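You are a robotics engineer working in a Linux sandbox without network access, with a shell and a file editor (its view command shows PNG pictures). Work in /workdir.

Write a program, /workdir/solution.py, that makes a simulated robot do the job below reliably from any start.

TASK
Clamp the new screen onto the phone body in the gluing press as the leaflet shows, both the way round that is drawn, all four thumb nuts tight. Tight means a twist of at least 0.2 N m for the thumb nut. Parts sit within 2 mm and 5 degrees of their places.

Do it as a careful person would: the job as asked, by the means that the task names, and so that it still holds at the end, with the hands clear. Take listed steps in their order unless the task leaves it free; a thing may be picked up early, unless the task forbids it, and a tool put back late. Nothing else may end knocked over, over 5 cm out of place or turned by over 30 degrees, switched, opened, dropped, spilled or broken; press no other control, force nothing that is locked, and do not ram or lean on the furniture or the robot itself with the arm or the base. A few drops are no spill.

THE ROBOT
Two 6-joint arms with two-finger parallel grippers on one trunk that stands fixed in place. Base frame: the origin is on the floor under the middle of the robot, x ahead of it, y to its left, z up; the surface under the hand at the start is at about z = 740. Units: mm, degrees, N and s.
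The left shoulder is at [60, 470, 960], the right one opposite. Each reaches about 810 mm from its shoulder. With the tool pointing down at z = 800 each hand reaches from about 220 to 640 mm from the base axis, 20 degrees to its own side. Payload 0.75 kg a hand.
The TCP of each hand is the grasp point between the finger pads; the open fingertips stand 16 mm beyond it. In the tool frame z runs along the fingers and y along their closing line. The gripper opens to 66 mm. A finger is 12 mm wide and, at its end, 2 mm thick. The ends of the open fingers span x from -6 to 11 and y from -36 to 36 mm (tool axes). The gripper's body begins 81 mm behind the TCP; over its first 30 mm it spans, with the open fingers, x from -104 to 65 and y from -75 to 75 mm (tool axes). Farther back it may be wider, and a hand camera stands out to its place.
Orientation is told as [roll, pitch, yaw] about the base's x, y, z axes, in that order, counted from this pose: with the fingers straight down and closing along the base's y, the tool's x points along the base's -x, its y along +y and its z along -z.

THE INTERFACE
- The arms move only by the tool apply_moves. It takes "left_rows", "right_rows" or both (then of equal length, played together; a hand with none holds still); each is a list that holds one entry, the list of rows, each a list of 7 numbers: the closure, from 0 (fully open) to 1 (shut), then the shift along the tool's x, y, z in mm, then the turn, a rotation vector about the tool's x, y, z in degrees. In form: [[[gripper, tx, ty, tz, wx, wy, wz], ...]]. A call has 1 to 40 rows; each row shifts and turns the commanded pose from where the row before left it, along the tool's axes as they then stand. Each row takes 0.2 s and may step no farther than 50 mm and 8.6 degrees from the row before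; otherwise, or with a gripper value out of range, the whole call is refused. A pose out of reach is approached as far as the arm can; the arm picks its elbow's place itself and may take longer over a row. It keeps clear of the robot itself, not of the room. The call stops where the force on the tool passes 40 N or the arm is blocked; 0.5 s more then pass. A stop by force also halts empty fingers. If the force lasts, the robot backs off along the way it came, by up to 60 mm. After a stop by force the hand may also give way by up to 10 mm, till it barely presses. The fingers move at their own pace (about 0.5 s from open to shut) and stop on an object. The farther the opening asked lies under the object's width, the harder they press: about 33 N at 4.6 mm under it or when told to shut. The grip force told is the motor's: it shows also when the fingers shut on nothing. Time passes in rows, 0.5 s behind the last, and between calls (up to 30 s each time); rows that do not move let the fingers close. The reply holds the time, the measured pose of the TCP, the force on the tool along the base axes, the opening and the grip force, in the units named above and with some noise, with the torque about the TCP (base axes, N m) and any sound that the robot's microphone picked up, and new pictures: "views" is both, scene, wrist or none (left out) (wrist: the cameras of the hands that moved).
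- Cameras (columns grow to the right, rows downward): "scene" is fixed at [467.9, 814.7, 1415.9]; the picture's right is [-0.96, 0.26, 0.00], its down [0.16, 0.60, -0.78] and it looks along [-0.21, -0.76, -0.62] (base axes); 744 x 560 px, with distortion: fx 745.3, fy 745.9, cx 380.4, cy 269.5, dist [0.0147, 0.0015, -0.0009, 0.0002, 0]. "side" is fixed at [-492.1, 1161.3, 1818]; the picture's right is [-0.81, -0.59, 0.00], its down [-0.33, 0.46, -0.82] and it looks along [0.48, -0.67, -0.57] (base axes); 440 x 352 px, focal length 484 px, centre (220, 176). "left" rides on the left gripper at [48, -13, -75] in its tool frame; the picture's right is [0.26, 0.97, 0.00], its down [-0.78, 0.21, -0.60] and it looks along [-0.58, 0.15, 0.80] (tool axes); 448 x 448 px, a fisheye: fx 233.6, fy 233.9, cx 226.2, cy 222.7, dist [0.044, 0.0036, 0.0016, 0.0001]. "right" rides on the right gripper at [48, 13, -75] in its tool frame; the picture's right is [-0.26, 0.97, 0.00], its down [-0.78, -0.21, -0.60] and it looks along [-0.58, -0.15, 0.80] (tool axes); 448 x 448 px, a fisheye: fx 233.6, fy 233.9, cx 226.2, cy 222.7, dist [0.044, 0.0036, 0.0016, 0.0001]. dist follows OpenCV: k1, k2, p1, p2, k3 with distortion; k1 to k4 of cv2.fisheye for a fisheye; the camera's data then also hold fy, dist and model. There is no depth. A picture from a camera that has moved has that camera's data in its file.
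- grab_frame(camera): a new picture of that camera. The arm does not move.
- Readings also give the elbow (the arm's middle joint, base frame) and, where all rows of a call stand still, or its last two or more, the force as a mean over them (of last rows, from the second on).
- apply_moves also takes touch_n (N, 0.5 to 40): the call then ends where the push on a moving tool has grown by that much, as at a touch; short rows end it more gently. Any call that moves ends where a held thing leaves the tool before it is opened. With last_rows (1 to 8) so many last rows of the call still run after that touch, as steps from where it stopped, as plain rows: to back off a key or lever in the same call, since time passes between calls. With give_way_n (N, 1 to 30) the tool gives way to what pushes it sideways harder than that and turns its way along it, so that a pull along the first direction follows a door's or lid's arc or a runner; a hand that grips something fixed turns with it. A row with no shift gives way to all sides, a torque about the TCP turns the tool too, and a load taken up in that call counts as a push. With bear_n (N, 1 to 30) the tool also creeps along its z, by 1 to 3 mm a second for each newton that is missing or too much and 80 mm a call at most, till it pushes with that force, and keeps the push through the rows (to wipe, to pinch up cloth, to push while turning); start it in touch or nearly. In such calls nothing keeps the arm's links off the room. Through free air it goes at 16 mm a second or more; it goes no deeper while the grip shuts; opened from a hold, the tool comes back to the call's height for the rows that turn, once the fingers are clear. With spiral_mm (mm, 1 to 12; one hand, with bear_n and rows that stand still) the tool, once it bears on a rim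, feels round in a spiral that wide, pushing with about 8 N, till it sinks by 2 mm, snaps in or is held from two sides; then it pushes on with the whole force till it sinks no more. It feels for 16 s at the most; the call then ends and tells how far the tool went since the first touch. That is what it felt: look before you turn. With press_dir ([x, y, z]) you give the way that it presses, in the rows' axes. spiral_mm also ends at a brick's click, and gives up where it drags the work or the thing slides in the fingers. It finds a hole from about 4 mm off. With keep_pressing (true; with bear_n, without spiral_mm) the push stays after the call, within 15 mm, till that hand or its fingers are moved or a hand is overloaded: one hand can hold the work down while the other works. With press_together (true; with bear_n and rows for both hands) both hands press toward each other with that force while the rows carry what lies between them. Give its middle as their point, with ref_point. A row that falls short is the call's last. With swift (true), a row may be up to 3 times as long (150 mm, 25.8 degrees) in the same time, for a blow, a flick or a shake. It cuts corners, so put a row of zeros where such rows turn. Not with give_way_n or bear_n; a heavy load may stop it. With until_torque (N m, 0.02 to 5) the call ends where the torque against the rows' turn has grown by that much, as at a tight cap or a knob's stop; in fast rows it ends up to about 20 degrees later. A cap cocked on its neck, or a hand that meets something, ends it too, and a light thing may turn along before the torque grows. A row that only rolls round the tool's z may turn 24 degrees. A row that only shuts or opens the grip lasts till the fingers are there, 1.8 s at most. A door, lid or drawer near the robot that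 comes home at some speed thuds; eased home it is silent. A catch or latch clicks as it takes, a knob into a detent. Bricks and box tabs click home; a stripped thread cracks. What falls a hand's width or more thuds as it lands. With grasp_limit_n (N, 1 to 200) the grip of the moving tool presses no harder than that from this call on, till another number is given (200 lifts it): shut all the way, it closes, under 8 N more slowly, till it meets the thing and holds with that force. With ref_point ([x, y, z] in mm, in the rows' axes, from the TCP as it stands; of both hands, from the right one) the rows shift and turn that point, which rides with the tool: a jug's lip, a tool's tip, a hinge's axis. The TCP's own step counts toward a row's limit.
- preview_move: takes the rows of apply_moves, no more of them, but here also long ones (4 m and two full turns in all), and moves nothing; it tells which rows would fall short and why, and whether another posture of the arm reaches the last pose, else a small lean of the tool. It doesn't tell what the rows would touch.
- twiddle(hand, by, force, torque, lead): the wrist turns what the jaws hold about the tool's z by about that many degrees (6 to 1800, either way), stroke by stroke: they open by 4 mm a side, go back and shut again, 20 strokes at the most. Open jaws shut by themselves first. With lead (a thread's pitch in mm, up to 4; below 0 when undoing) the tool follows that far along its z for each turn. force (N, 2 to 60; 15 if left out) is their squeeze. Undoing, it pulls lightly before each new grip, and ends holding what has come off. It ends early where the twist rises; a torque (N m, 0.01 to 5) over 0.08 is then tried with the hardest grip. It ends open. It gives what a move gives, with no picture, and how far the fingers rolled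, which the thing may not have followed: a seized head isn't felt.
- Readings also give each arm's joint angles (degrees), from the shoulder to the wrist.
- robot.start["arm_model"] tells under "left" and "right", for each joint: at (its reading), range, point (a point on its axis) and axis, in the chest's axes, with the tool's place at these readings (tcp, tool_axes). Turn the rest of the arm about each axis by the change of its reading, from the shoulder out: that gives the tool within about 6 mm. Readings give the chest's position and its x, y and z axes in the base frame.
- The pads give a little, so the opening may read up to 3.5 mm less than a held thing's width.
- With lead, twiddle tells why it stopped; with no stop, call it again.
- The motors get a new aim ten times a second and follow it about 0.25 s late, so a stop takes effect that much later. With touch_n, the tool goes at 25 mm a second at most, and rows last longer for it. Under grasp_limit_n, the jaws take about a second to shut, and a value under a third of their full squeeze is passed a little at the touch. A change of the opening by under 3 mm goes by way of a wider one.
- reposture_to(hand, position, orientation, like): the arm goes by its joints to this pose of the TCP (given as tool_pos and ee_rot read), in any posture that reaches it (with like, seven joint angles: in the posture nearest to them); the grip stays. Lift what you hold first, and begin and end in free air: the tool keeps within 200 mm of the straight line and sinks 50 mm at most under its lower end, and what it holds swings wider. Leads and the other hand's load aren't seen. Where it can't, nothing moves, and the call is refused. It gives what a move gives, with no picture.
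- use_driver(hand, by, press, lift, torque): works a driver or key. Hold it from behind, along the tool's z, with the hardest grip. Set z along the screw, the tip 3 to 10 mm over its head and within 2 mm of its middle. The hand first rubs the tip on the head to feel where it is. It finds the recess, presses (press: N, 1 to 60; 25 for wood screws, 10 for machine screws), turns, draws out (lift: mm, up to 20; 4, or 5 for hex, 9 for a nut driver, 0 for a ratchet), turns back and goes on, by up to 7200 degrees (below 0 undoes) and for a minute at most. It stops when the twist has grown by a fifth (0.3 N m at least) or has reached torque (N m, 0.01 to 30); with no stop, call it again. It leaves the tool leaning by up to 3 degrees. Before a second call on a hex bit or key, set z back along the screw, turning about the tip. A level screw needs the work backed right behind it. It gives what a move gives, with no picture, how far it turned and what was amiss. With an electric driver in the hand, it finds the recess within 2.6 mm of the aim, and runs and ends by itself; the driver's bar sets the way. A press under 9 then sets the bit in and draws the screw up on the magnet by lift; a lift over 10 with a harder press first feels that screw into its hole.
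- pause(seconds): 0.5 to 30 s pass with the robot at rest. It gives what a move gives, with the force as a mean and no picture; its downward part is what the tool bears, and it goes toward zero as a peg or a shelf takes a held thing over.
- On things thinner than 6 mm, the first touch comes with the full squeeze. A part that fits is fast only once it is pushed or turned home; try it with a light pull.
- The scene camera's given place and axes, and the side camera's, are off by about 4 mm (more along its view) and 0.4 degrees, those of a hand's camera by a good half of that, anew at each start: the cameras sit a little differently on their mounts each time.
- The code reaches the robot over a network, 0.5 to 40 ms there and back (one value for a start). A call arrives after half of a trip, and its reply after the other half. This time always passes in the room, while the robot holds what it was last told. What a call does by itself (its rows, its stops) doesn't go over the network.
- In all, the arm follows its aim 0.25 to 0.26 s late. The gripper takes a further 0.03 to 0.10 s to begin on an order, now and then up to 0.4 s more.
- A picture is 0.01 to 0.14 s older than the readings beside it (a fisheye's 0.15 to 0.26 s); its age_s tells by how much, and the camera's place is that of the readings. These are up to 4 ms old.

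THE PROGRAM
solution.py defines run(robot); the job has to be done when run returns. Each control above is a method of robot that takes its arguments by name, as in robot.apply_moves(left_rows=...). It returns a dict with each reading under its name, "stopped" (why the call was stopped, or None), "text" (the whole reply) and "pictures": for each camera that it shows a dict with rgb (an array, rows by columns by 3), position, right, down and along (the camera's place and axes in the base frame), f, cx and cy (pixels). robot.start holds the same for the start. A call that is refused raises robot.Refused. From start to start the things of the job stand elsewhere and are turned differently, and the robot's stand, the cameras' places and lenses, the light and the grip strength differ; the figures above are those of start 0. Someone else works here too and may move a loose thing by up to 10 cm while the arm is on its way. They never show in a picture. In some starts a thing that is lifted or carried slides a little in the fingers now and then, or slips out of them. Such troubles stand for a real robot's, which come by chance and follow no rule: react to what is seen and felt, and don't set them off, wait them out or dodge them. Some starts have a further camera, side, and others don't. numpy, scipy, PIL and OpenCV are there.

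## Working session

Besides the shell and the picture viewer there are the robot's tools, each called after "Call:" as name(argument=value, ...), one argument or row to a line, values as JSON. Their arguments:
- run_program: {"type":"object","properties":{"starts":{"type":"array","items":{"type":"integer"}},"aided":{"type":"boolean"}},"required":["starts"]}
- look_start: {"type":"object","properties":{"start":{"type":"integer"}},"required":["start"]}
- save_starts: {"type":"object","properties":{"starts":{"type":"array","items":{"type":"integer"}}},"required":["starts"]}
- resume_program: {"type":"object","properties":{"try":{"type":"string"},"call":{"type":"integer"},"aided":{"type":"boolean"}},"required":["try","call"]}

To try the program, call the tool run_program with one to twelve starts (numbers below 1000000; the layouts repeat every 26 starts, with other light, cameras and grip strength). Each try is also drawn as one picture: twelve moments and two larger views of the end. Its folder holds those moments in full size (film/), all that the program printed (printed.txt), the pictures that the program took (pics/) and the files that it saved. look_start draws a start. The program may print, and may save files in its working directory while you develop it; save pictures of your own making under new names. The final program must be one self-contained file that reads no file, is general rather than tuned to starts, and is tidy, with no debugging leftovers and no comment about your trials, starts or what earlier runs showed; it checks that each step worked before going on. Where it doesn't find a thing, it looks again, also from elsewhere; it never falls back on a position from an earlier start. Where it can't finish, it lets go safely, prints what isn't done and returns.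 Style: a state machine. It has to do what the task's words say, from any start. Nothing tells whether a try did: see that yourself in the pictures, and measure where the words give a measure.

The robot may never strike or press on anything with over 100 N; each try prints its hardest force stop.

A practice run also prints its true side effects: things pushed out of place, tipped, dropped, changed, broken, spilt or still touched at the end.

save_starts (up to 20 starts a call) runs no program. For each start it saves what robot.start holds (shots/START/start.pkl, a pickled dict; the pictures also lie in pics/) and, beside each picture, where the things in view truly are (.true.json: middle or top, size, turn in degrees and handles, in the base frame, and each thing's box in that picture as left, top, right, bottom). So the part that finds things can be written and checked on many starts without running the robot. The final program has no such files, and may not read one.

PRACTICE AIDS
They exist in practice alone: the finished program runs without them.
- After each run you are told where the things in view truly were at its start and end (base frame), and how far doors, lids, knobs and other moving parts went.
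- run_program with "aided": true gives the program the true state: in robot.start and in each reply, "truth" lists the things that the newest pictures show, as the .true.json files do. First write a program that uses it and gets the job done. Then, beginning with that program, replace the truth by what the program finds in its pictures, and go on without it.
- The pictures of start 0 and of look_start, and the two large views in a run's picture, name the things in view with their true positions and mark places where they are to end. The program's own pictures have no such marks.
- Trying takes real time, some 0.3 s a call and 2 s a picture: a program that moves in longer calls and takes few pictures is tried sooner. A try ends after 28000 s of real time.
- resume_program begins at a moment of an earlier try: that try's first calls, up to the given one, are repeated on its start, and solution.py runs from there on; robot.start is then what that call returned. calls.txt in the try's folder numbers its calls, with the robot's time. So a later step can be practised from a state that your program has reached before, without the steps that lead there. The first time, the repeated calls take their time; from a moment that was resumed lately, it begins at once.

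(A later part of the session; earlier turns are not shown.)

```bash
cd /workdir; cat src/e_kinds.py; cat src/f_find.py
```

```text
# ---------------------------------------------------------------- the things of the job

@dataclass(eq=False)
class Kind:
    """A kind of thing: its looks, the coloured patch that gives it away, and how it is gripped."""
    name: str
    shapes: tuple
    tint: str
    area: tuple             # the patch's least and greatest area
    period: float           # the turn after which the thing looks the same; 0 if it is round
    rest: float             # the likeliest height of its underside
    gate: float = 0.0       # the height in the press at which it meets what guides it
    grips: tuple = ()       # x, y and the tool's yaw (degrees) in the thing's frame, the width, and a cost
    band: tuple = (0, 0)    # the heights on the thing between which the fingertips hold it
    squeeze: float = 200.0  # the hardest that the fingers may press it (N)
    pieces: list = None
    patch: list = None

    def __post_init__(self):
        self.pieces = self.pieces or [piece for shape in self.shapes for piece in shape.pieces]
        self.patch = self.patch or self.pieces
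        self.corners = np.vstack(self.pieces)
        self.mark = np.vstack(self.patch).mean(0)
        self.radius = np.hypot(*self.corners[:, :2].T).max()
        self.small = bool(self.radius < 30)

    def __call__(self, eye):
        return Edges.join([shape(eye) for shape in self.shapes])

    def alike(self):
        """The turns that leave the thing as it was."""
        return [pose(rz(a)) for a in np.arange(0, 2 * np.pi - 0.01, self.period or 15 * DEG)]


def arrow(tip, foot, half, z):
    return np.array([(tip, 0, z), (foot, -half, z), (foot, half, z)], float)


def across(width, spots=(0, -14, 14, -26, 26)):
    return tuple((x, 0, yaw, width, abs(x) / 7) for x in spots for yaw in (0, 180))


def all_round(width, diagonal=0):
    """Grips of a round thing; the diagonal ones cost more if it rests on a square post."""
    return tuple((0, 0, yaw, width, diagonal * (20 < yaw % 90 < 70)) for yaw in range(0, 360, 15))


QUARTERS = ((1, 1), (-1, 1), (-1, -1), (1, -1))
STUDS = [(92.0 * sx, 34.3 * sy) for sx, sy in QUARTERS]
BASE_TOP, PIN_TOP, BLOCK_TOP, STUD_TOP = 14.0, 22.5, 30.8, 54.7
POSTS = [prism(ring(r, BASE_TOP, 8, stud), top - BASE_TOP) for stud in STUDS for r, top in ((6.5, 34), (4, STUD_TOP))]
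STUD_ENDS = [prism(ring(4, 46, 8, stud), STUD_TOP - 46) for stud in STUDS]
NUT_WIDTH, PITCH = 26.5, 1.25
BASE_ARROW, SCREEN_ARROW = arrow(-106.6, -84, 13.25, BASE_TOP), arrow(-46.7, -30.1, 10.05, 3)
BASE_RIM, BASE_MARK = drawn(oblong(220, 110, BASE_TOP), 2.5, (0, 0.6, 0)), drawn(BASE_ARROW, 1.5, (0, 0.15, 0))
LEG = np.array([(x, y, z) for x, z in ((0, 0), (13.1, 0), (13.1, 16.8), (1.7, 16.8), (0, 14.6)) for y in (-16, 13.1)])
BOARD = oblong(31.9, 46.9, 8, centre=(-41.3, 0))
HANDLE = prism(oblong(68, 15, 8), 23.5)
WASHER_RIM, WASHER_HOLE = drawn(ring(10, 3.8, 32), 2, (-0.25, 0.3, -0.1)), drawn(ring(4.4, 3.8, 16), 2, (0.25, -0.3, 0.1))

PRESS = Kind(
    "press", (flat(BASE_RIM, BASE_MARK),), "orange", (60, 520), 2 * np.pi, TABLE,
    pieces=[prism(oblong(220, 110, 0), BASE_TOP)] + POSTS, patch=[BASE_ARROW])
BLOCK = Kind(
    "corner block", (Shape([LEG, LEG[:, [1, 0, 2]]], 1.2, (0.5, 0, 0),
                           [drawn(ring(2.7, 16.8, 12, hole), 2, (0.6, 0, 0)) for hole in ((8, -8), (-8, 8))]),),
    "black", (330, 1700), 2 * np.pi, 744, PIN_TOP, band=(4, 16.8),
    grips=tuple((x, y, yaw + flip, width, 0) for flip in (0, 180) for x, y, yaw, width in (
        (6.55, -1.45, 0, 29.1), (-1.45, 6.55, 90, 29.1), (6.55, -10, 90, 13.1), (-10, 6.55, 0, 13.1))))
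PAD = Kind(
    "silicone pad", (Shape([prism(oblong(126.4, 58.3, 0, 3.5), 5)], 2.5, (0, 0.1, -0.05)),),
    "red", (3000, 11000), np.pi, 751, BLOCK_TOP, across(58), (0.5, 5))
BODY = Kind(
    "phone body", (Shape([prism(oblong(126.8, 58.4, 0, 5), 8)], 2.5, (0, 0.12, -0.1),
                         [drawn(BOARD, 2.5, (0, -0.15, 0)), drawn(oblong(60.5, 45.1, 8, centre=(9.05, 0)), 2.5, (0.4, 0, 0)),
                          drawn(oblong(13.8, 46.9, 8, centre=(50.4, 0)), 2.5, (0.4, 0, 0))]),),
    "green", (500, 2000), 2 * np.pi, 751, BLOCK_TOP, across(58), (1.5, 8), patch=[BOARD])
SCREEN = Kind(
    "screen", (Shape([prism(oblong(126, 58.1, 0, 5.5), 3)], 2.5, (-0.2, 0, 0),
                     [drawn(oblong(98.9, 52.3, 3, centre=(0.8, 0)), 2.5, (0.15, 0, 0)),
                      drawn(SCREEN_ARROW, 1.5, (-0.2, 0.05, 0))]),),
    "orange", (60, 350), 2 * np.pi, 751, BLOCK_TOP, across(58), (-0.7, 3), patch=[SCREEN_ARROW])
PLATE = Kind(
    "pressure plate", (Shape([prism(oblong(212, 94, 0), 8)], 3, (0.3, -1.0, 0),
                             [drawn(ring(4.6, 8, 10, stud), 3, (-0.3, 1.0, 0)) for stud in STUDS]),
                       Shape([HANDLE], 2, (0.3, 0, 0))),
    "black", (750, 4500), np.pi, 741, STUD_TOP, across(15, (0,)), (13, 31.5), patch=[HANDLE])
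WASHER = Kind(
    "washer", (flat(WASHER_RIM, WASHER_HOLE),),
    "white", (150, 520), 0, 749, STUD_TOP, all_round(20, 3), (0, 3.8), 14, pieces=[prism(ring(10, 0), 3.8)])
NUT = Kind(
    "thumb nut", (Shape([prism(ring(13.25, 6), 8.2), prism(ring(7.3, 0, 16), 6)], 1.7, (0, 0.1, -0.1),
                        [drawn(ring(4.3, 14.2, 16), 2, (0.3, 0, 0))]),),
    "brass", (280, 1100), 0, 743, STUD_TOP, all_round(NUT_WIDTH), (3.5, 14.2))
PARTS = (BLOCK, PAD, BODY, SCREEN, PLATE, WASHER, NUT)


def washer_in_shade(eye):
    """All of a washer's edges that show; between the fingers it may be lighter or darker than its ground."""
    rim, hole = (edges.moved(pose(p=(0, 0, -3.8)), 0) for edges in (WASHER_RIM, WASHER_HOLE))
    sight = hole.point + (eye - hole.point) * 3.8 / eye[2]
    return Edges.join([WASHER_RIM, WASHER_HOLE, rim[((eye - rim.point) * rim.outward).sum(1) > 15],
                       hole[np.hypot(*sight[:, :2].T) < 3.9]]).moved(np.eye(4), (0.35, 0.45, 0.2))


@dataclass(eq=False)
class Thing:
    """A loose part in the room's frame, or a part's place in the press's frame."""
    kind: Kind
    pose: np.ndarray
    merit: float = 0.0
    fallen: bool = False


# The leaflet's steps, each with its places in the press, whose arrow points along -x.
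STEPS = (
    [Thing(BLOCK, pose(rz(k * np.pi / 2), (63.4 * sx, 29.4 * sy, BASE_TOP))) for k, (sx, sy) in enumerate(QUARTERS)],
    [Thing(PAD, pose(p=(0, 0, BASE_TOP)))],
    [Thing(BODY, pose(p=(0, 0, 19)))],
    [Thing(SCREEN, pose(p=(0, 0, 27)))],
    [Thing(PAD, pose(p=(0, 0, 30)))],
    [Thing(PLATE, pose(p=(0, 0, 35)))],
    [Thing(WASHER, pose(p=(*stud, 43))) for stud in STUDS],
    [Thing(NUT, pose(p=(*stud, 47))) for stud in STUDS],
)


def plate_over_base(eye):
    """The plate's far top edges, where they show against the base."""
    rim = drawn(oblong(212, 94, 8), 4, (0, -0.8, 0))
    behind = rim.point + (rim.point - eye) * 29 / (eye[2] - 8)
    return rim[(np.abs(behind[:, :2]) < (108, 53)).all(1) & (((eye - rim.point) * rim.outward).sum(1) < 0)]


# What shows well of the parts once the plate is on.
UNDER_GLASS = {
    PAD: [flat(drawn(oblong(126.4, 58.3, 5), 4, (0, 0.45, 0)))],
    PLATE: [plate_over_base, Shape([HANDLE], 3, (0.3, 0, 0))],
    WASHER: [Shape(WASHER.pieces, 3, (-0.1, 0.3, -0.25))],
}


def assembly(placed, glass, eye):
    """The press as seen from eye with these parts in it, and with the plate over it at the pose glass, or None."""
    solids = [(None, planes_of(post)) for post in POSTS]
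    solids += [(t, planes_of(carry(t.pose, piece))) for t in placed for piece in (t.kind.patch if t.kind is PLATE else t.kind.pieces)]
    parts = [(None, BASE_RIM), (None, BASE_MARK)]
    if glass is None:
        parts += [(t, BLOCK(carry(inv(t.pose), eye))[::BSTEP].moved(t.pose)) for t in placed if t.kind is BLOCK and BSTEP<9]
    else:
        bare, dimmed = (crossing(planes_of(carry(glass, PLATE.pieces[0])), BASE_RIM.point, eye, margin) for margin in (1.5, -1.5))
        parts = [(None, BASE_RIM[bare < 0]), (None, BASE_RIM[dimmed > 0].moved(np.eye(4), (0, 1.2, 0))),
                 (None, BASE_MARK.moved(np.eye(4), (0, 0.35, 0)))]
        for t in placed:
            parts += [(t, shape(carry(inv(t.pose), eye)).moved(t.pose)) for shape in UNDER_GLASS.get(t.kind, ())]
    return replace(PRESS, shapes=(flat(*(part[np.all([crossing(planes, part.point, eye, 1.0) < 3.5 for t, planes in solids
                                                      if t is None or t is not owner], 0)] for owner, part in parts)),))


# ---------------------------------------------------------------- what is on the table

# Colours as lightness in per cent of the table's, and as the two tints less the table's.
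TINTS = {
    "black": lambda L, a, b: L < 55,
    "brass": lambda L, a, b: (b > 34) & (a < -16) & (a > -75),
    "white": lambda L, a, b: (L > 108) & (np.abs(b + 2) < 13) & (a < -8) & (a > -28),
    "red": lambda L, a, b: (a < -60) & (b < 35),
    "orange": lambda L, a, b: (a < -55) & (b > 38),
    "green": lambda L, a, b: (a > 26) & (b > 12),
    "floor": lambda L, a, b: (L > 58) & (L < 112) & (a > -13) & (a < 8) & (b > -18) & (b < 7),
}
CELL, CORNER, CELLS = 2.0, np.array([100.0, -700.0]), (700, 450)
LEAFLET_SLOPE, WALL_DEPTH = np.tan(55 * DEG), 170.0
STAND_FRONT, STAND_TOP = 195.0, 825.0


def tinted(view, kind):
    """Masks of the kind's colour; a second, stricter one tells black things from their shadows."""
    return [TINTS[kind.tint](*view.tints)] + [view.tints[0] < 42] * (kind.tint == "black")


def cells(points):
    """The column and row of each point in a map of the table."""
    return np.clip(np.round((points[..., :2] - CORNER) / CELL), 0, (CELLS[1] - 1, CELLS[0] - 1)).astype(np.int32)


@dataclass
class Find:
    """A thing seen in a picture: the guess that the fit began from, and how its colour fills and surrounds it."""
    thing: Thing
    guess: np.ndarray
    doubt: np.ndarray
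    fit: Fit
    inside: float
    around: float


class Bench:
    """The loose parts, the parts that are in the press, and the leaflets that stand behind them."""

    def __init__(self, world):
        self.world = world
        self.loose, self.placed = [], {}
        self.table_colour, self.calibrated = {}, {}
        self.paper, self.floor = np.zeros(CELLS, np.uint8), np.zeros(CELLS, np.uint8)

    @property
    def press(self):
        return self.world.pose["press"]

    def see(self, view):
        """Ready a picture for use: leave out the fingers, and measure its colours against the table's."""
        side = view.side
        if not self.calibrated.get(side) and view.opening > WIDE - 3:
            self.calibrated[side] = self.world.calibrate(view)
        view = view.without(inv(self.world.mount[side]), fingers(view.opening))
        if side not in self.table_colour:
            ground, usable, _ = self.ground(view, TABLE)
            colour = view.colour[usable & (np.abs(ground[..., 0] - 430) < 180)]
            green = (colour[:, 0] > 30) & (np.abs(colour[:, 1] - 18) < 12) & (np.abs(colour[:, 2] - 9) < 14)
            self.table_colour[side] = np.median(colour[green], axis=0)
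        L, a, b = self.table_colour[side]
        view.tints = 100 * view.colour[..., 0] / L, view.colour[..., 1] - a, view.colour[..., 2] - b
        return view

    def ground(self, view, z):
        """Where each pixel's ray meets this height, whether it does so steeply enough, and the area it covers."""
        camera = self.world.camera(view)
        rays = view.rays() @ camera[:3, :3].T
        steep, height = np.maximum(-rays[..., 2], 0.05), camera[2, 3] - z
        return (camera[:3, 3] + rays * (height / steep)[..., None], (view.free > 0) & (steep > 0.4),
                (height / view.lens["f"]) ** 2 / steep ** 3)

    def chart(self, view):
        """Enter leaflets and bare table in the map; gives the view without the leaflets."""
        ground, usable, area = self.ground(view, TABLE)
        spots = cells(ground)
        count, label = cv2.connectedComponents(grown((TINTS["white"](*view.tints) & usable).astype(np.uint8), 1))
        paper = np.zeros(CELLS, np.uint8)
        for k in np.flatnonzero(np.bincount(label.ravel(), (area * usable).ravel(), count)[1:] > 7000) + 1:
            sheet = (label == k) & usable
            if np.median(ground[sheet][:, 0]) > 520:
                cv2.fillConvexPoly(paper, cv2.convexHull(spots[sheet]), 1)
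        view = copy.copy(view)
        view.free = view.free & (1 - paper[spots[..., 1], spots[..., 0]])
        bare = spots[grown((TINTS["floor"](*view.tints) & usable).astype(np.uint8) & view.free, -1) > 0]
        self.floor[bare[:, 1], bare[:, 0]] = 1
        self.paper |= paper
        return view

    def backdrop(self):
        """The heights of the leaflets, and of the wall in the gap between them."""
        rows = np.flatnonzero(self.paper.any(1))
        if len(rows) < 20:
            return np.full(CELLS, TABLE - 5, np.float32)
        front = self.paper[rows].argmax(1)
        lines = [(np.percentile(front - k * rows, 15), k) for k in np.arange(-0.2, 0.2, 0.01)]
        start, k = max(lines, key=lambda line: (np.abs(front - line[0] - line[1] * rows - 1) < 3).sum())
        row, column = np.indices(CELLS)
        depth = CELL * (column - start - k * row)
        lane = np.clip(np.round(row + k * depth / CELL), 0, CELLS[0] - 1).astype(int)
        bare = self.floor.copy()
        for thing in self.loose:
            cv2.circle(bare, cells(thing.pose[:3, 3]).tolist(), 11, 1, -1)
        near = (depth > 16) & (depth < 50)
        gap = (np.bincount(lane[near], bare[near], CELLS[0]) > 4).astype(np.uint8)[:, None]
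        gap = grown(grown(grown(gap, 8), -24), 16)[lane, 0] & (depth < WALL_DEPTH)
        return np.where((depth > 0) & (gap == 0), TABLE + depth * LEAFLET_SLOPE, TABLE - 5).astype(np.float32)

    def heights(self, but=()):
        """A map of how high everything stands, with small margins; but lists loose things and places to leave out."""
        heights = grown(self.backdrop(), 3)
        heights[:, :cells(np.array([STAND_FRONT, 0]))[0]] = STAND_TOP
        standing = ([(PRESS, self.press)] + [(t.kind, self.press @ t.pose) for place, t in self.placed.items() if place not in but]
                    + [(t.kind, t.pose) for t in self.loose if t not in but])
        pieces = [carry(T, piece) for kind, T in standing for piece in kind.pieces]
        things = np.zeros(CELLS, np.float32)
        for piece in sorted(pieces, key=lambda piece: piece[:, 2].max()):
            cv2.fillConvexPoly(things, cv2.convexHull(cells(piece)), float(piece[:, 2].max()))
        return np.maximum(heights, things)

    @staticmethod
    def patch_match(view, kind, X):
        """How well the kind's colour fills its patch at this pose, and how far it runs on round the patch."""
        patch = view.outline(X, kind.patch)
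        inside, around = grown(patch, -1) & view.free, (grown(patch, 5) - grown(patch, 2)) & view.free
        if not inside.any() or not around.any():
            return 0.0, 0.0
        return max(((mask[inside > 0].mean(), mask[around > 0].mean()) for mask in tinted(view, kind)),
                   key=lambda match: match[0] - match[1])

    def examine(self, view, kind, mark, reach, rest, fallen=False):
        """A find of a thing whose patch lies within reach of this point of the room; a fallen one may lie askew."""
        back = inv(self.world.camera(view))
        about = lambda R, point: pose(R, point - R @ kind.mark)
        gap = max(3, 300 / kind.radius) * DEG
        turns = np.arange(0, kind.period or gap, gap)
        X = view.search(kind, [back @ about(rz(a), mark) for a in turns], lattice(reach, 2.5))
        T = inv(back) @ X
        mark, R = carry(T, kind.mark), T[:3, :3]
        ray = (mark - inv(back)[:3, 3]) / (mark[2] - inv(back)[2, 3])
        level = [back @ about(R @ rz(a * gap), mark + ray * dz) for a in ((-0.7, 0, 0.7) if kind.period else (0,))
                 for dz in ((-5, 0, 5) if kind.small else (-14, -7, 0, 7, 14))]
        X = view.search(kind, level, lattice(3, 1.5))
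        T, doubt, fit = self.weigh(view, kind, X, rest, 0.7)
        askew = []
        if kind.small and fit.share < (0.9 if np.linalg.norm(X[:3, 3]) < 220 else 0.65 * (kind is NUT or fallen)):
            askew = [back @ about(turn(lean * DEG * axis) @ R, mark)
                     for axis in ring(1, 0, 12) for lean in ((43, 25) if kind is NUT else (15,))]
        elif fallen and not kind.small:
            askew = [X @ motion(np.array([0, 0, dz, roll * DEG, pitch * DEG, yaw * DEG])) for dz, roll, pitch, yaw
                     in itertools.product((-6, 0, 6), (-10, 0, 10), (-10, -5, 0, 5, 10), (-3, 0, 3))]
        if askew:
            other = self.weigh(view, kind, view.search(kind, askew, lattice(3 if kind.small else 6, 1.5)), rest, 10)
            if other[2].share > fit.share + 0.12 and (lean_of(inv(back) @ other[2].X) > 7 * DEG or not kind.small):
                T, doubt, fit = other
        inside, around = self.patch_match(view, kind, fit.X)
        trace(view, "find", kind, fit, inside - around)  # DEV
        merit = fit.share + inside - around - np.linalg.norm(fit.X[:3, 3]) / 1000
        return Find(Thing(kind, inv(back) @ fit.X, merit, fallen), T, doubt, fit, inside, around)

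    def weigh(self, view, kind, X, rest, lean):
        """Fit a thing from this start, knowing only about how high it rests and how far it may lean."""
        T = self.world.camera(view) @ X
        T[2, 3] = rest
        doubt = spread(15, 15, 0.2, 0.1, 0.1, 6) if kind is PRESS else spread(15, 15, 5, lean, lean, 6 if kind.period else 0.01)
        self.world.suppose("thing", T, doubt)
        X0, S, _ = self.world.expect(view, "thing")
        return T, doubt, view.fit(kind, X0, S, X, (4, 3, 2, 2) if lean < 1 or kind.small else (7, 5, 4, 3, 2, 2))

    def find(self, view, kind, raised=0):
        """The things of this kind that the view shows, the clearest first; fallen ones are sought raised by so much."""
        rest = kind.rest + raised
        ground, usable, area = self.ground(view, rest + kind.mark[2])
        marks, finds = [], []
        for mask in tinted(view, kind):
            count, label = cv2.connectedComponents((mask & usable).astype(np.uint8))
            total = np.bincount(label.ravel(), area.ravel(), count)
            marks += [np.average(ground[label == k], 0, area[label == k])
                      for k in np.flatnonzero((total[1:] > kind.area[0]) & (total[1:] < kind.area[1])) + 1]
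        for mark in marks:
            known = any(np.hypot(*(carry(find.thing.pose, kind.mark) - mark)[:2]) < 15 for find in finds)
            if 180 < mark[0] < 800 and abs(mark[1]) < 600 and not known:
                find = self.examine(view, kind, mark, 18 if kind in (PAD, PLATE) else 5, rest, raised > 0)
                match = find.inside - find.around
                if find.fit.count > 20 and find.fit.share > 0.55 and match > 0.5 and find.fit.share + match > 1.3:
                    finds.append(find)
        return sorted(finds, key=lambda find: -find.thing.merit)

    def locate(self, view, thing):
        """A find of a listed thing from close by, or None."""
        kind = thing.kind
        find = self.examine(view, kind, carry(thing.pose, kind.mark), 23, max(thing.pose[2, 3], kind.rest), thing.fallen)
        share = find.fit.share
        finds = [find] if find.fit.count > 30 and share > 0.55 and (share + find.inside > 1.35 or share > 0.8) else []
        if not finds or share < 0.75:
            finds += [find for find in self.find(view, kind) if apart(find.thing.pose, thing.pose) < 28 + 0.3 * kind.radius]
        return max(finds, key=lambda find: find.thing.merit, default=None)

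    def adopt(self, view, slot, find):
        """Follow this find from now on."""
        self.world.suppose(slot, find.guess, find.doubt)
        self.world.absorb(view, slot, find.fit)

    def gather(self, view, kinds, raised=(0,)):
        """List the things that the view shows, if they rest on something; tells whether any was new."""
        known = len(self.loose)
        heights = self.heights(but=[thing for thing in self.loose if thing.kind in kinds])
        for kind, by in itertools.product(kinds, raised):
            for find in self.find(view, kind, by):
                (column, row), r = cells(find.thing.pose[:3, 3]), int(kind.radius / CELL)
                around = heights[max(row - r, 0):row + r, max(column - r, 0):column + r]
                if heights[row, column] - 8 < find.thing.pose[2, 3] < (around.max() + 20 if by else np.inf):
                    self.enter(find.thing)
        return len(self.loose) > known

    def enter(self, thing):
        """List a loose part, unless it is listed from a better picture or lies in the press."""
        near = lambda T: apart(T, thing.pose) < 0.5 * thing.kind.radius + 22
        if any(t.kind is thing.kind and near(self.press @ t.pose) for t in self.placed.values()):
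            return
        same = [t for t in self.loose if t.kind is thing.kind and near(t.pose)]
        thing.pose[2, 3] = max(thing.pose[2, 3], thing.kind.rest - 2)
        if all(t.merit < thing.merit for t in same):
            self.loose = [t for t in self.loose if t not in same] + [thing]

    def overlaps(self, thing):
        """Whether a small thing lies within a large one's outline, and so may only be a part of that."""
        return thing.kind.small and any((np.abs(inv(t.pose) @ thing.pose[:, 3])[:2] < t.kind.corners.max(0)[:2]).all()
                                        for t in self.loose if not t.kind.small)

    def follow(self, view, slot, kind, strays=(0, 4)):
        """Look for a thing where it is expected, then as if it had strayed by so many mm, and take in what is seen."""
        X0, known, _ = self.world.expect(view, slot)
        best = needed = None
        for stray in strays:
            doubt = spread(stray, stray, 0, 0, 0, 0.5 * stray * (kind.period > 0))
            S = known + doubt
            reach = np.clip(3 * np.sqrt(S[0, 0] + S[1, 1]), 4, 18 + 2 * stray * (not kind.small))
            swing = min(3 * np.sqrt(S[5, 5]), 12 * DEG) * (kind.period > 0)
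            n, lift = int(swing * kind.radius / 2), min(reach / 3, 4)
            starts = [X0 @ pose(rz(swing * k / max(n, 1))) for k in range(-n, n + 1)]
            X = view.search(kind, starts, lattice(reach, max(1.5, reach / 18), (-lift, 0, lift)))
            fit = view.fit(kind, X0, S, X, (4, 3, 2, 2))
            if best is None or fit.count > 1.15 * best.count:
                best, needed = fit, doubt
            if best.share > 0.7:
                break
        trace(view, "follow", kind, best, motion_of(inv(X0) @ best.X))  # DEV
        if best.share < 0.55 or best.count < (35 if slot == "press" else 20):
            return False
        self.world.doubt(slot, needed)
        self.world.absorb(view, slot, best)
        return True
```

```bash
cd /workdir; sed -n 1,300p src/i_job.py
```

```text
# ---------------------------------------------------------------- the job

@dataclass
class Plan:
    """One carry: a thing, the arm and grasp for it, and a place in the press or a spot to take it anew from."""
    cost: float
    thing: Thing
    side: str
    grasp: np.ndarray
    width: float
    place: Thing = None
    spot: np.ndarray = None


class Job:
    """A state machine: each state is a method that returns the next."""
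    PARK = {"left": hand_at(280, 380, 960), "right": hand_at(280, -380, 960)}
    RELAY_COST = 6.0
    PATIENCE = 12                   # setbacks in a row before giving up
    SNUG, TIGHT, AIMED = 0.1, 0.27, 0.35    # twists of a nut (N m): run down, tight with a margin, and aimed for

    def __init__(self, robot):
        self.world = World()
        self.bench = Bench(self.world)
        self.arms = {side: Arm(robot, side, self.world) for side in HANDS}
        self.arm = self.plan = self.hold = self.lost = self.nut = None
        self.parked, self.mishaps, self.shelves = set(), {side: [] for side in HANDS}, []
        self.snug, self.tried, self.tight = [], [], []
        self.press_known, self.surveys, self.setbacks = False, 0, 0

    def run(self):
        state = self.begin
        while state:
            snapshot(self, state)  # DEV
            try:
                state = state()
            except Trouble as trouble:
                note("TROUBLE", trouble, show=True)  # DEV
                self.setbacks += 1
                state = self.recover if self.setbacks < self.PATIENCE + 4 else None
        for step in STEPS:
            left = [place for place in step if place not in (self.tight if place.kind is NUT else self.bench.placed)]
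            if left:
                print(f"Not done: {len(left)} x {left[0].kind.name}")

    # ------------------------------------------------------------ helpers

    def open_places(self):
        return next((left for step in STEPS for left in [[p for p in step if p not in self.bench.placed]] if left), [])

    def planner(self, *but):
        return Planner(self.world, self.bench.heights(but), self.mishaps)

    def travel(self, goal, look=False):
        """Go to a pose over everything that is in the way."""
        arm, points = self.arm, hand_points(max(self.arm.opening, WIDE * (1 - self.arm.closure)))
        if self.hold is not None:
            points = np.vstack([points, carry(self.hold, wireframe(self.plan.thing.kind.pieces, 10))])
        self.parked.discard(arm.side)
        arm.move(*self.planner().route(arm.side, arm.tool, within_reach(arm.side, goal, REACH + 3), points), look=look)
        arm.get_in_step()

    def look_from(self, stand):
        """Go to a stand, raised as far as what is under it needs, and look for the press."""
        stand = within_reach(self.arm.side, stand, REACH)
        if self.hold is None:
            self.arm.closure = 0.0
        room = clearance(self.planner().roomy, stand[None], hand_points(WIDE))[0]
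        self.travel(shifted(stand, np.clip(15 - room, 0, 80) * UP), look=True)
        view = self.see() if self.hold is None else self.see_hold()
        return view, self.see_press(view, strays=(0, 4, 12))

    def use(self, side):
        """Work with this arm from now on; the other keeps out of its way."""
        for other in HANDS:
            if other != side and other not in self.parked:
                self.arm = self.arms[other]
                self.arm.closure = 0.0
                self.travel(self.PARK[other])
                self.parked.add(other)
        self.arm = self.arms.get(side, self.arm)

    def see(self):
        return self.bench.see(self.arm.view())

    def see_press(self, view, placing=None, strays=(0, 4)):
        """Take in where the press stands; placing is a place whose part was just put in."""
        bench = self.bench
        if self.press_known:
            placed = list(bench.placed.values())
            if placing and placing.kind is PLATE:
                placed.append(placing)
            glass = next((t.pose for t in placed if t.kind is PLATE), None)
            if self.hold is not None and self.plan.thing.kind is PLATE:
                glass = inv(bench.press) @ self.arm.tool @ self.hold
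            eye = inv(self.world.expect(view, "press")[0])[:3, 3]
            if bench.follow(view, "press", assembly(placed, glass, eye), strays):
                return True
        found = bench.find(view, PRESS)
        if found and found[0].fit.share > 0.7 and found[0].fit.count > 110:
            bench.adopt(view, "press", found[0])
            self.press_known = True
            return True
        return False

    def jolt(self):
        """The press stands loose, so any touch may shift it."""
        self.world.doubt("press", spread(1.5, 1.5, 0, 0, 0, 0.7))

    def gripping(self, width):
        return abs(self.arm.opening - width + 1) < 4.5

    def clamped(self, lying):
        """A thing's pose in the tool's frame once the fingers have centred it from where it lay."""
        off = motion_of(lying @ self.plan.grasp)
        return motion(off * (1, 0, 1, 0.5, 1, 0)) @ inv(self.plan.grasp)

    def overhang(self):
        """How far the fingertips stand below the held thing's underside."""
        tips = np.vstack(fingers(self.arm.opening))
        return -carry(inv(self.hold), tips)[:, 2].min()

    def see_hold(self):
        """Take in how the thing sits in the fingers, where it may have slid; gives the view without it."""
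        view = self.see()
        kind, back = self.plan.thing.kind, inv(self.world.mount[self.arm.side])
        if not self.gripping(self.plan.width):
            raise Trouble(f"the {kind.name} is not in the fingers")
        view.either_way = kind is WASHER
        model, roll = (washer_in_shade, 12) if kind is WASHER else (kind, 1)
        X0, A = back @ self.hold, adjoint(inv(self.hold) @ pose(p=TIP))
        swung = lambda a, b: X0 @ motion(A @ (0, 0, 0, a * DEG, b * DEG, 0))
        fit = view.fit(model, X0, A @ spread(2, 0.5, 1.5, roll / 2, 3, 0.7) @ A.T,
                       view.search(model, [X0], lattice(4.5, 1.5, (-3, 0, 3))), (4, 3, 2, 2))
        if fit.share < 0.7:
            pitches = np.arange(-18, 19, 6 if kind.small else 2)
            starts = [swung(a, b) for a in ((0, -roll, roll) if kind is WASHER else (0,)) for b in pitches]
            slid = view.fit(model, X0, A @ spread(5, 0.5, 3, roll / 2, 10, 0.7) @ A.T,
                            view.search(model, starts, lattice(7.5, 1.5, (-3, 0, 3))), (4, 3, 2, 2))
            fit = slid if slid.share > fit.share + 0.1 else fit
        trace(view, "hold", kind, fit, motion_of(inv(X0) @ fit.X))  # DEV
        if fit.share > 0.45:
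            self.hold = inv(back) @ fit.X
        view.either_way = False
        return view.without(back @ self.hold, kind.patch if kind is PLATE else kind.pieces)

    # ------------------------------------------------------------ finding and choosing

    def begin(self):
        for side, arm in self.arms.items():
            self.bench.calibrated[side] = self.world.calibrate(arm.view())
            arm.get_in_step()
        return self.survey

    def survey(self):
        """Look over the table with both hands' cameras, from other places each time."""
        bench = self.bench
        self.surveys += 1
        if self.surveys > 3:
            return self.finish
        dx, dy = ((0, 0), (30, 50), (-30, -50))[self.surveys - 1]
        bench.loose = []
        for side, stands in (("left", ((-70, 0, 12), (-200, 0, 0), (-130, 190, 5), (-50, 190, 15))),
                             ("right", ((-70, -70, 15), (-140, -220, 5), (-30, -270, 20)))):
            self.use(side)
            for x, y, lean in stands:
                x0, y0 = bench.press[:2, 3] if self.press_known else (480, 60)
                view, _ = self.look_from(hand_at(max(x0 + x + dx, 240), y0 + y + dy, 915, lean))
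                bench.gather(bench.chart(view), PARTS)
        wanted = [place.kind for step in STEPS for place in step if place not in bench.placed]
        ranked = sorted(bench.loose, key=lambda thing: 0.6 * bench.overlaps(thing) - thing.merit)
        bench.loose = [thing for kind in PARTS for thing in [t for t in ranked if t.kind is kind][:wanted.count(kind)]]
        note("loose", [(t.kind.name[-5:], t.pose[:3, 3].round().tolist(), round(float(t.merit), 1)) for t in bench.loose])  # DEV
        return self.choose if self.press_known else self.survey

    def spots(self, kind):
        """Where a thing may be set down to be taken anew: on the plate or where it lay, or on a free stand."""
        if not kind.small:
            return [T @ A for shelf, T in self.shelves if shelf is PAD and kind is not PLATE for A in PAD.alike()]
        beds = [t.pose @ pose(p=(0, 0, 8)) for t in self.bench.loose if t.kind is PLATE]
        beds += [T for shelf, T in self.shelves if shelf is PLATE]
        turns = np.arange(12 if kind.period else 1) * 30 * DEG
        spots = [T @ pose(rz(a), (x, 0, 0)) for T in beds[:1] for x in (-72, 72) for a in turns]
        return [T for T in spots if all(apart(T, t.pose) > 45 for t in self.bench.loose if t.kind.small)]

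    def best_plan(self, first=None):
        """Share out the step's things among its places; gives the carry of first, or else the cheapest."""
        places, planner = self.open_places(), self.planner()
        kind = places[0].kind
        poses, widths = grasps(kind)
        things = [thing for thing in self.bench.loose if thing.kind is kind]
        takes = [self.planner(thing).takes(kind, thing.pose) for thing in things]
        puts = [2 * planner.puts(kind, self.bench.press @ place.pose) for place in places]
        spots = [(T, planner.puts(kind, T) + self.RELAY_COST, planner.takes(kind, T)) for T in self.spots(kind)]

        def carry_of(i, j):
            ways = [(takes[i] + puts[j], places[j], None)]
            ways += [(takes[i] + down + (up + puts[j]).min(), None, T) for T, down, up in spots]
            costs, place, spot = min(ways, key=lambda way: way[0].min())
            arm, k = np.unravel_index(costs.argmin(), costs.shape)
            return Plan(min(costs.min(), NEVER), things[i], HANDS[arm], poses[k], widths[k], place, spot)

        table = [[carry_of(i, j) for j in range(len(places))] for i in range(len(things))]
        costs = [[plan.cost - 2 * NEVER * (plan.thing is first) for plan in row] for row in table]
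        plan = min((table[i][j] for i, j in zip(*linear_sum_assignment(costs))), key=lambda p: (p.thing is not first, p.cost))
        note("plan", kind.name, plan.thing.pose[:3, 3], plan.side, "cost %.1f lean %.0f width %.0f" % (plan.cost, lean_of(plan.grasp) / DEG, plan.width), "place" if plan.place else "spot", (plan.place.pose if plan.place else plan.spot)[:2, 3])  # DEV
        return plan

    def choose(self):
        """Pick what comes next: a nut to run down, a part to fetch, or a nut to tighten, crosswise and twice round."""
        if self.setbacks >= self.PATIENCE:
            return self.finish
        places, nuts = self.open_places(), [STEPS[-1][k] for k in (0, 2, 1, 3)]
        self.nut = next((nut for nut in nuts if nut in self.bench.placed and nut not in self.snug), None)
        if self.nut:
            return self.screw
        if not places:
            self.nut = min((nut for nut in nuts if self.tight.count(nut) < 2), key=self.tried.count, default=None)
            return self.tighten if self.nut else self.finish
        if not any(thing.kind is places[0].kind for thing in self.bench.loose):
            return self.survey
        self.plan = self.best_plan()
        return self.approach if self.plan.cost < NEVER else self.survey

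    # ------------------------------------------------------------ carrying a part

    def approach(self):
        """Look at the thing from just above, and plan anew with what is seen."""
        plan, bench = self.plan, self.bench
        thing = plan.thing
        self.use(plan.side)
        self.arm.closure = 1 - gape(plan.width + 6) / WIDE
        self.travel(shifted(thing.pose @ plan.grasp, 50 * UP), look=True)
        view = self.see()
        find = bench.locate(view, thing)
        if not find:
            bench.loose.remove(thing)
            self.lost = thing
            return self.seek
        bench.adopt(view, "thing", find)
        note("   found off by", self.world.pose["thing"][:3, 3] - thing.pose[:3, 3], "lean %.0f" % (lean_of(self.world.pose["thing"]) / DEG))  # DEV
        if not thing.kind.period:
            self.world.respin("thing", yaw_of(thing.pose) - yaw_of(self.world.pose["thing"]))
        thing.pose = self.world.pose["thing"]
        self.plan = self.best_plan(thing)
        if self.plan.cost >= NEVER:
            raise Trouble(f"the {thing.kind.name} is out of reach")
        if self.plan.side == plan.side:
            return self.grasp
        self.mishaps[plan.side].append(thing.pose @ plan.grasp)
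        return self.approach

    def grasp(self):
        """Come down round the thing, close on it and lift it."""
        plan, arm, world = self.plan, self.arm, self.world
        thing, kind = plan.thing, plan.thing.kind
        goal = lambda: world.pose["thing"] @ plan.grasp
        arm.closure = 1 - gape(plan.width) / WIDE
        above = shifted(goal(), (kind.band[1] - kind.band[0] + 12) * UP)
        if np.linalg.norm(turn_vector(above[:3, :3].T @ arm.tool[:3, :3])) > 20 * DEG:
            self.travel(above, look=True)
        else:
            arm.move(above, look=True)
        if not self.bench.follow(self.see(), "thing", kind):
            raise Trouble(f"the {kind.name} is not where it was")
        thing.pose = world.pose["thing"]
        on_flat = kind is WASHER and thing.pose[2, 3] < kind.rest
        self.come_round(shifted(goal(), -2 * on_flat * UP))
        lying, height = inv(arm.tool) @ thing.pose, arm.tool[2, 3]
        arm.jaws(0, kind.squeeze)
        note("   gripped", arm.opening, motion_of(plan.grasp @ lying) / [1, 1, 1, DEG, DEG, DEG])  # DEV
        if not self.gripping(plan.width):
            raise Trouble(f"the fingers missed the {kind.name}")
        self.hold = self.clamped(lying)
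        self.bench.loose.remove(thing)
        arm.rise(28, look=True)
        if arm.tool[2, 3] < height + 8:
            self.hold = None
            raise Trouble(f"the {kind.name} does not come up")
        self.see_hold()
        if not kind.small and not thing.fallen:
            self.shelves.append((kind, thing.pose))
        note("   overhang", self.overhang())  # DEV
        return self.insert if plan.place and (kind is not WASHER or self.overhang() < 5.5) else self.lay_down

    def come_round(self, goal):
        """Bring the open fingers down to a grasp, anew if they end too deep or beside it."""
        for _ in range(3):
            self.arm.move(shifted(goal, 8 * UP), speed=60)
            self.arm.aim(goal, TIP, across=1.4, lean=2.0, yaw=2.0)
            self.arm.lower(goal, TIP, push=5)
            miss = self.arm.miss(goal, TIP)
            if miss[2] < 2 and np.hypot(*miss[:2]) < 2.6:
                break

    def lay_down(self):
        """Set the thing on a spot, or else back where it lay, to be taken anew."""
        plan, arm, kind, planner = self.plan, self.arm, self.plan.thing.kind, self.planner()
```

```bash
cd /workdir; sed -n 301,570p src/i_job.py
```

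```text
        spots = [plan.spot] if plan.spot is not None else self.spots(kind) * kind.small or [plan.thing.pose]
        goal, cost = min((planner.best_hold(arm.side, kind, T, self.hold, plan.width) for T in spots), key=lambda way: way[1])
        if cost >= NEVER:
            goal = plan.thing.pose @ plan.grasp
        foot = self.hold[:3, 3]
        self.travel(shifted(goal, 22 * UP))
        arm.move(shifted(goal, 7 * UP), speed=60)
        arm.aim(goal, foot, across=2.5, lean=2.5, yaw=4)
        arm.lower(shifted(goal, -8 * UP), foot, push=5)
        note("   laid at", arm.miss(goal, foot))  # DEV
        T = arm.tool @ self.hold
        thing = Thing(kind, pose(rz(yaw_of(T) * (kind.period > 0)), T[:3, 3]))
        self.let_go(plan.width)
        self.bench.loose.append(thing)
        if self.setbacks >= self.PATIENCE:
            return self.finish
        self.plan = self.best_plan(thing)
        return self.approach if self.plan.cost < NEVER else self.choose

    def let_go(self, width, look=False):
        arm = self.arm
        arm.relax()
        self.hold = None
        arm.jaws(gape(width))
        arm.rise(35, look=look)

    def insert(self):
        """Bring the thing over its place, aim it by eye, and lower it."""
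        plan, arm, bench = self.plan, self.arm, self.bench
        kind, planner, place = plan.thing.kind, self.planner(), bench.press @ plan.place.pose
        tool, cost = planner.best_hold(arm.side, kind, shifted(place, 3 * UP), self.hold, plan.width)
        if kind is NUT:
            tool = next(iter(planner.stroke(arm.side, shifted(place, 3 * UP), self.hold)), tool)
        if cost >= NEVER:
            self.setbacks += 1
            return self.lay_down
        seat = shifted(inv(bench.press) @ tool @ self.hold, -3 * UP)
        goal = lambda z: shifted(bench.press @ seat @ inv(self.hold), (z - seat[2, 3]) * UP)
        self.travel(goal(kind.gate + 25), look=True)
        if not self.see_press(self.see_hold()):
            return self.seek_press
        for attempt in range(3):
            arm.move(within_reach(arm.side, goal(kind.gate + 8), REACH + 3), speed=60, look=True)
            self.see_press(self.see_hold())
            self.jolt()
            arm.aim(goal(kind.gate), self.hold[:3, 3], 1.0, *((2.0, 2.0) if kind.small else (1.2, 0.6)))
            home = self.catch_thread(goal(kind.gate), 1.5 + attempt) if kind is NUT else self.sink(goal, seat[2, 3])
            if home:
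                note("   seated", arm.miss(goal(seat[2, 3]), self.hold[:3, 3]))  # DEV
                self.let_go(plan.width, look=True)
                return self.check
            note("   not in", arm.miss(goal(kind.gate), self.hold[:3, 3]))  # DEV
            arm.move(within_reach(arm.side, goal(kind.gate + 18), REACH + 3), speed=60)
        self.setbacks += 1
        return self.insert if self.setbacks % 2 and self.setbacks < self.PATIENCE else self.lay_down

    def sink(self, goal, seat):
        """Work the held thing down to its seat, or till the fingertips touch; goal gives the tool's pose for a height."""
        arm, kind, foot = self.arm, self.plan.thing.kind, self.hold[:3, 3]
        lowest = seat + max(0, self.overhang())
        coax = lambda T, slack: arm.lower(T, foot, slack) or (arm.feel(T, foot, slack) and arm.lower(T, foot, slack))
        if kind.gate - lowest < 5 and not kind.small:
            arm.lower(goal(lowest - 4), foot)
            centred = arm.aim(goal(lowest), foot, across=0.9, lean=2.4, yaw=0.9, tries=6)
            return centred or np.hypot(*arm.miss(goal(lowest), foot)[:2]) < 1.4
        if not coax(goal(max(kind.gate - 4, lowest)), 1.0):
            return False
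        if kind.gate - lowest > 10:
            arm.move(goal(lowest + 3), speed=30, free=False)
        arm.lower(goal(lowest - 2), foot, push=5)
        return kind is WASHER or arm.miss(goal(lowest), foot)[2] > -1.8 or coax(goal(lowest), 1.8)

    def catch_thread(self, start, wobble):
        """Set the held nut on its stud, turn it on while circling it ever wider, and try it with a light pull."""
        arm = self.arm
        if arm.lower(shifted(start, -5 * UP), self.hold[:3, 3]):
            return False
        stroke = self.planner().stroke(arm.side, start @ self.hold, self.hold)
        radii = wobble * np.sin(np.linspace(0, np.pi, len(stroke)))
        arm.trace([swung(shifted(T, -5 * UP), r * np.array([np.cos(0.8 * k), np.sin(0.8 * k), 0]))
                   for k, (T, r) in enumerate(zip(stroke, radii))], free=False)
        note("   first stroke", len(stroke), arm.miss(start, self.hold[:3, 3])[:3], arm.twist)  # DEV
        height = arm.tool[2, 3]
        arm.rise(12, free=False)
        note("   pulled up", arm.tool[2, 3] - height, arm.opening)  # DEV
        return arm.tool[2, 3] - height < 4 and self.gripping(self.plan.width)

    def seating(self, place, heights):
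        """How far a part lies from its place (shift and turn), or None if the present picture does not show it there."""
        kind, view = place.kind, self.see()
        self.see_press(view, place)
        press = self.world.expect(view, "press")[0]
        X0 = press @ place.pose
        view = view.without(press, POSTS if kind not in (WASHER, NUT) else STUD_ENDS * (kind is WASHER), 1)
        play = 2 if kind.period else 0.8
        fit = view.fit(kind, X0, spread(play, play, 4, 1.5, 1.5, 3 if kind.period else 0.01),
                       view.search(kind, [X0], lattice(1.5 * play, play * 0.75, heights)), (4, 3, 2, 2))
        trace(view, "check", kind, fit, motion_of(inv(X0) @ fit.X))  # DEV
        if fit.share < 0.5 or fit.count < 18:
            return None
        off, level = motion_of(inv(X0) @ fit.X), [0, 1, 5]
        if abs(off[2]) < 2.5 and not kind.small:
            off[level] = np.linalg.solve(fit.info[np.ix_(level, level)] + np.eye(3), (fit.info @ off)[level])
        return off

    def accept(self, place, off):
        """Count a part as placed if it lies no farther than this from its place; tells whether it does."""
        unguided = place.kind is PAD and place.pose[2, 3] > BASE_TOP
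        if (off is None or np.hypot(*off[:2]) > (1.6 if unguided else 2.5) or np.linalg.norm(off[3:]) > 4 * DEG
                or off[2] > {NUT: 11, WASHER: 6, BLOCK: 3.5}.get(place.kind, 2.5)):
            return False
        self.bench.placed[place] = Thing(place.kind, place.pose @ motion(off * (1, 1, 0, 0, 0, 1) * unguided))
        self.setbacks = self.surveys = 0
        return True

    def check(self):
        """See that the thing sits in its place, from elsewhere too if need be."""
        place, arm = self.plan.place, self.arm
        for aside in ((0, 0), (-20, 15), (10, -30)):
            if any(aside):
                self.look_from(shifted(arm.tool @ pose(p=(*aside, 0)), 10 * UP))
            if self.accept(place, self.seating(place, (4, 7, 10) if place.kind is NUT else (0, 3, 6, 9))):
                return self.choose
        self.lost = Thing(place.kind, self.bench.press @ place.pose)
        return self.seek

    # ------------------------------------------------------------ the nuts

    def straddle(self):
        """Bring the open fingers round the nut; gives its stroke in the press's frame, and its height over its seat."""
        bench = self.bench
        side, hold, stroke = self.planner(self.nut).best_stroke(bench.press @ self.nut.pose, self.arm.side)
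        note("   stroke of", len(stroke), side, "lean %.0f" % (lean_of(hold) / DEG), self.nut.pose[:2, 3])  # DEV
        if len(stroke) < 3:
            raise Trouble("the thumb nut is out of reach")
        stroke = inv(bench.press) @ stroke
        self.use(side)
        self.arm.closure = 1 - gape(NUT_WIDTH) / WIDE
        self.travel(shifted(bench.press @ stroke[0], 32 * UP), look=True)
        height = self.nut_height((0, 3, 6, 9), 0 if self.nut in self.snug else 4)
        self.come_round(shifted(bench.press @ stroke[0], height * UP))
        return stroke, height

    def nut_height(self, heights, otherwise):
        off = self.seating(self.nut, heights)
        return max(otherwise if off is None else off[2], 0)

    def grip_nut(self, squeeze, height):
        """Close on the nut; gives its pose in the tool's frame, where the fingers have centred it."""
        self.jolt()
        self.arm.jaws(0, squeeze)
        if not self.gripping(NUT_WIDTH):
            raise Trouble("the fingers missed the thumb nut")
        hold = inv(self.arm.tool) @ shifted(self.bench.press @ self.nut.pose, height * UP)
        note("   grip", self.arm.opening, carry(hold, (0, 0, 9)))  # DEV
        return shifted(hold, -carry(hold, (0, 0, 9)) * (0, 1, 0))

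    def screw(self):
        """Run the nut down its stud with a light grip, stroke by stroke, till it is snug."""
        stroke, height = self.straddle()
        arm, arc = self.arm, (len(stroke) - 1) * NOTCH
        notches = np.arange(len(stroke))[::-3 if lean_of(stroke[0]) < 5 * DEG else -2][::-1]
        at = lambda k: shifted(self.bench.press @ stroke[k], height * UP)
        for _ in range(int(11 * 2 * np.pi / arc) + 1):
            hold = self.grip_nut(12, height)
            turns = [arm.tool @ hold @ pose(rz(-a), -PITCH * a / (2 * np.pi) * UP) @ inv(hold) for a in notches * NOTCH]
            if arm.trace(turns, free=False, swift=True, until_torque=self.SNUG) or arm.twist > self.SNUG:
                break
            note("   turned", arm.twist, arm.lag() / DEG, arm.miss(turns[-1], TIP)[:3])  # DEV
            height = max(height - PITCH * arc / (2 * np.pi), 0)
            arm.relax()
            arm.jaws(gape(NUT_WIDTH))
            arm.trace([at(k) for k in (*notches[::-1], 0)], free=False, swift=True, look=True)
            height = self.nut_height((height - 1.5, height + 1.5), height)
            miss = arm.miss(at(0), TIP)
            note("   back", height, miss)  # DEV
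            if miss[2] > 4:
                self.come_round(at(0))
            elif np.hypot(*miss[:2]) > 2.5 or miss[2] < -2.5:
                arm.aim(at(0), TIP, across=1.8, lean=2.5, yaw=4)
                arm.lower(at(0), TIP, slack=1.5, push=5)
        else:
            raise Trouble("the thumb nut does not come to its seat")
        note("   snug", arm.twist, joints(arm.side, arm.read)[5] / DEG)  # DEV
        self.let_go(NUT_WIDTH, look=True)
        if self.nut_height((0, 3, 6), height) < 3.5:
            self.snug.append(self.nut)
        else:
            self.setbacks += 1
        arm.get_in_step()
        return self.choose

    def tighten(self):
        """Turn the nut on in small steps with the hardest grip, till the wrist feels that it is tight."""
        self.tried.append(self.nut)
        stroke, _ = self.straddle()
        arm, turned, firm = self.arm, 0.0, 0
        hold = self.grip_nut(NUT.squeeze, 0)
        while firm < 5 and turned < min((len(stroke) - 1) * NOTCH, 120 * DEG):
            step = np.clip((self.AIMED + 0.03 - arm.twist) / 0.12, 1, 4) * DEG
            arm.send([arm.command @ hold @ pose(rz(-step)) @ inv(hold)])
            note("   tighten %.1f" % (turned / DEG), arm.twist, arm.lag() / DEG, joints(arm.side, arm.read)[5] / DEG, arm.opening)  # DEV
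            turned, firm = turned + step, firm + (arm.twist > self.TIGHT) + 2 * (arm.twist > self.AIMED)
        twist = arm.twist
        self.let_go(NUT_WIDTH)
        if firm >= 5:
            self.tight.append(self.nut)
            self.setbacks = 0
        else:
            self.setbacks += 0.5
            if twist < self.SNUG:
                self.snug.remove(self.nut)
        return self.choose

    # ------------------------------------------------------------ when something went wrong

    def seek(self):
        """Look for a thing that fell, was moved or lies askew, round where it last was."""
        bench, lost = self.bench, self.lost
        self.setbacks += 1
        for dx, dy in ((-90, 0), (-50, 60), (-110, -70)):
            view, _ = self.look_from(hand_at(max(lost.pose[0, 3] + dx, 230), lost.pose[1, 3] + dy, 885))
            if bench.gather(view, [lost.kind], (0, 1, 16, 32, 48)):
                break
        for thing, place in itertools.product(list(bench.loose), self.open_places()):
            if thing.kind is place.kind and apart(thing.pose, bench.press @ place.pose) < 12:
                note("   in place?", place.pose[:2, 3])  # DEV
                if self.accept(place, self.seating(place, (4, 7, 10) if place.kind is NUT else (0, 3, 6, 9))):
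                    bench.loose.remove(thing)
        return self.choose

    def seek_press(self):
        """With a part in hand, look for the press from higher up; it may have been moved."""
        self.setbacks += 1
        x, y = self.bench.press[:2, 3]
        for dx, dy in ((-110, 0), (-110, 70), (-110, -70)):
            if self.look_from(hand_at(x + dx, y + dy, 915, 5))[1]:
                return self.insert if self.setbacks < self.PATIENCE else self.lay_down
        return self.lay_down

    def recover(self):
        """Come clear, and go on with what the hand still holds, or look for what it has lost."""
        arm = self.arm
        self.mishaps[arm.side].append(arm.tool)
        self.jolt()
        if self.hold is not None:
            kind = self.plan.thing.kind
            self.lost = Thing(kind, arm.tool @ self.hold)
            arm.jaws(0, kind.squeeze)
            if self.gripping(self.plan.width) and self.setbacks < self.PATIENCE + 2:
                arm.rise(30)
                arm.get_in_step()
                return self.insert if self.plan.place and self.setbacks < self.PATIENCE else self.lay_down
        lost, self.hold = self.hold is not None, None
        arm.jaws(max(arm.opening + 13, WIDE * (1 - arm.closure)))
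        arm.rise(40)
        arm.get_in_step()
        return self.seek if lost else self.choose

    def finish(self):
        """Take both hands clear."""
        self.use(None)


def run(robot):
    Job(robot).run()
```

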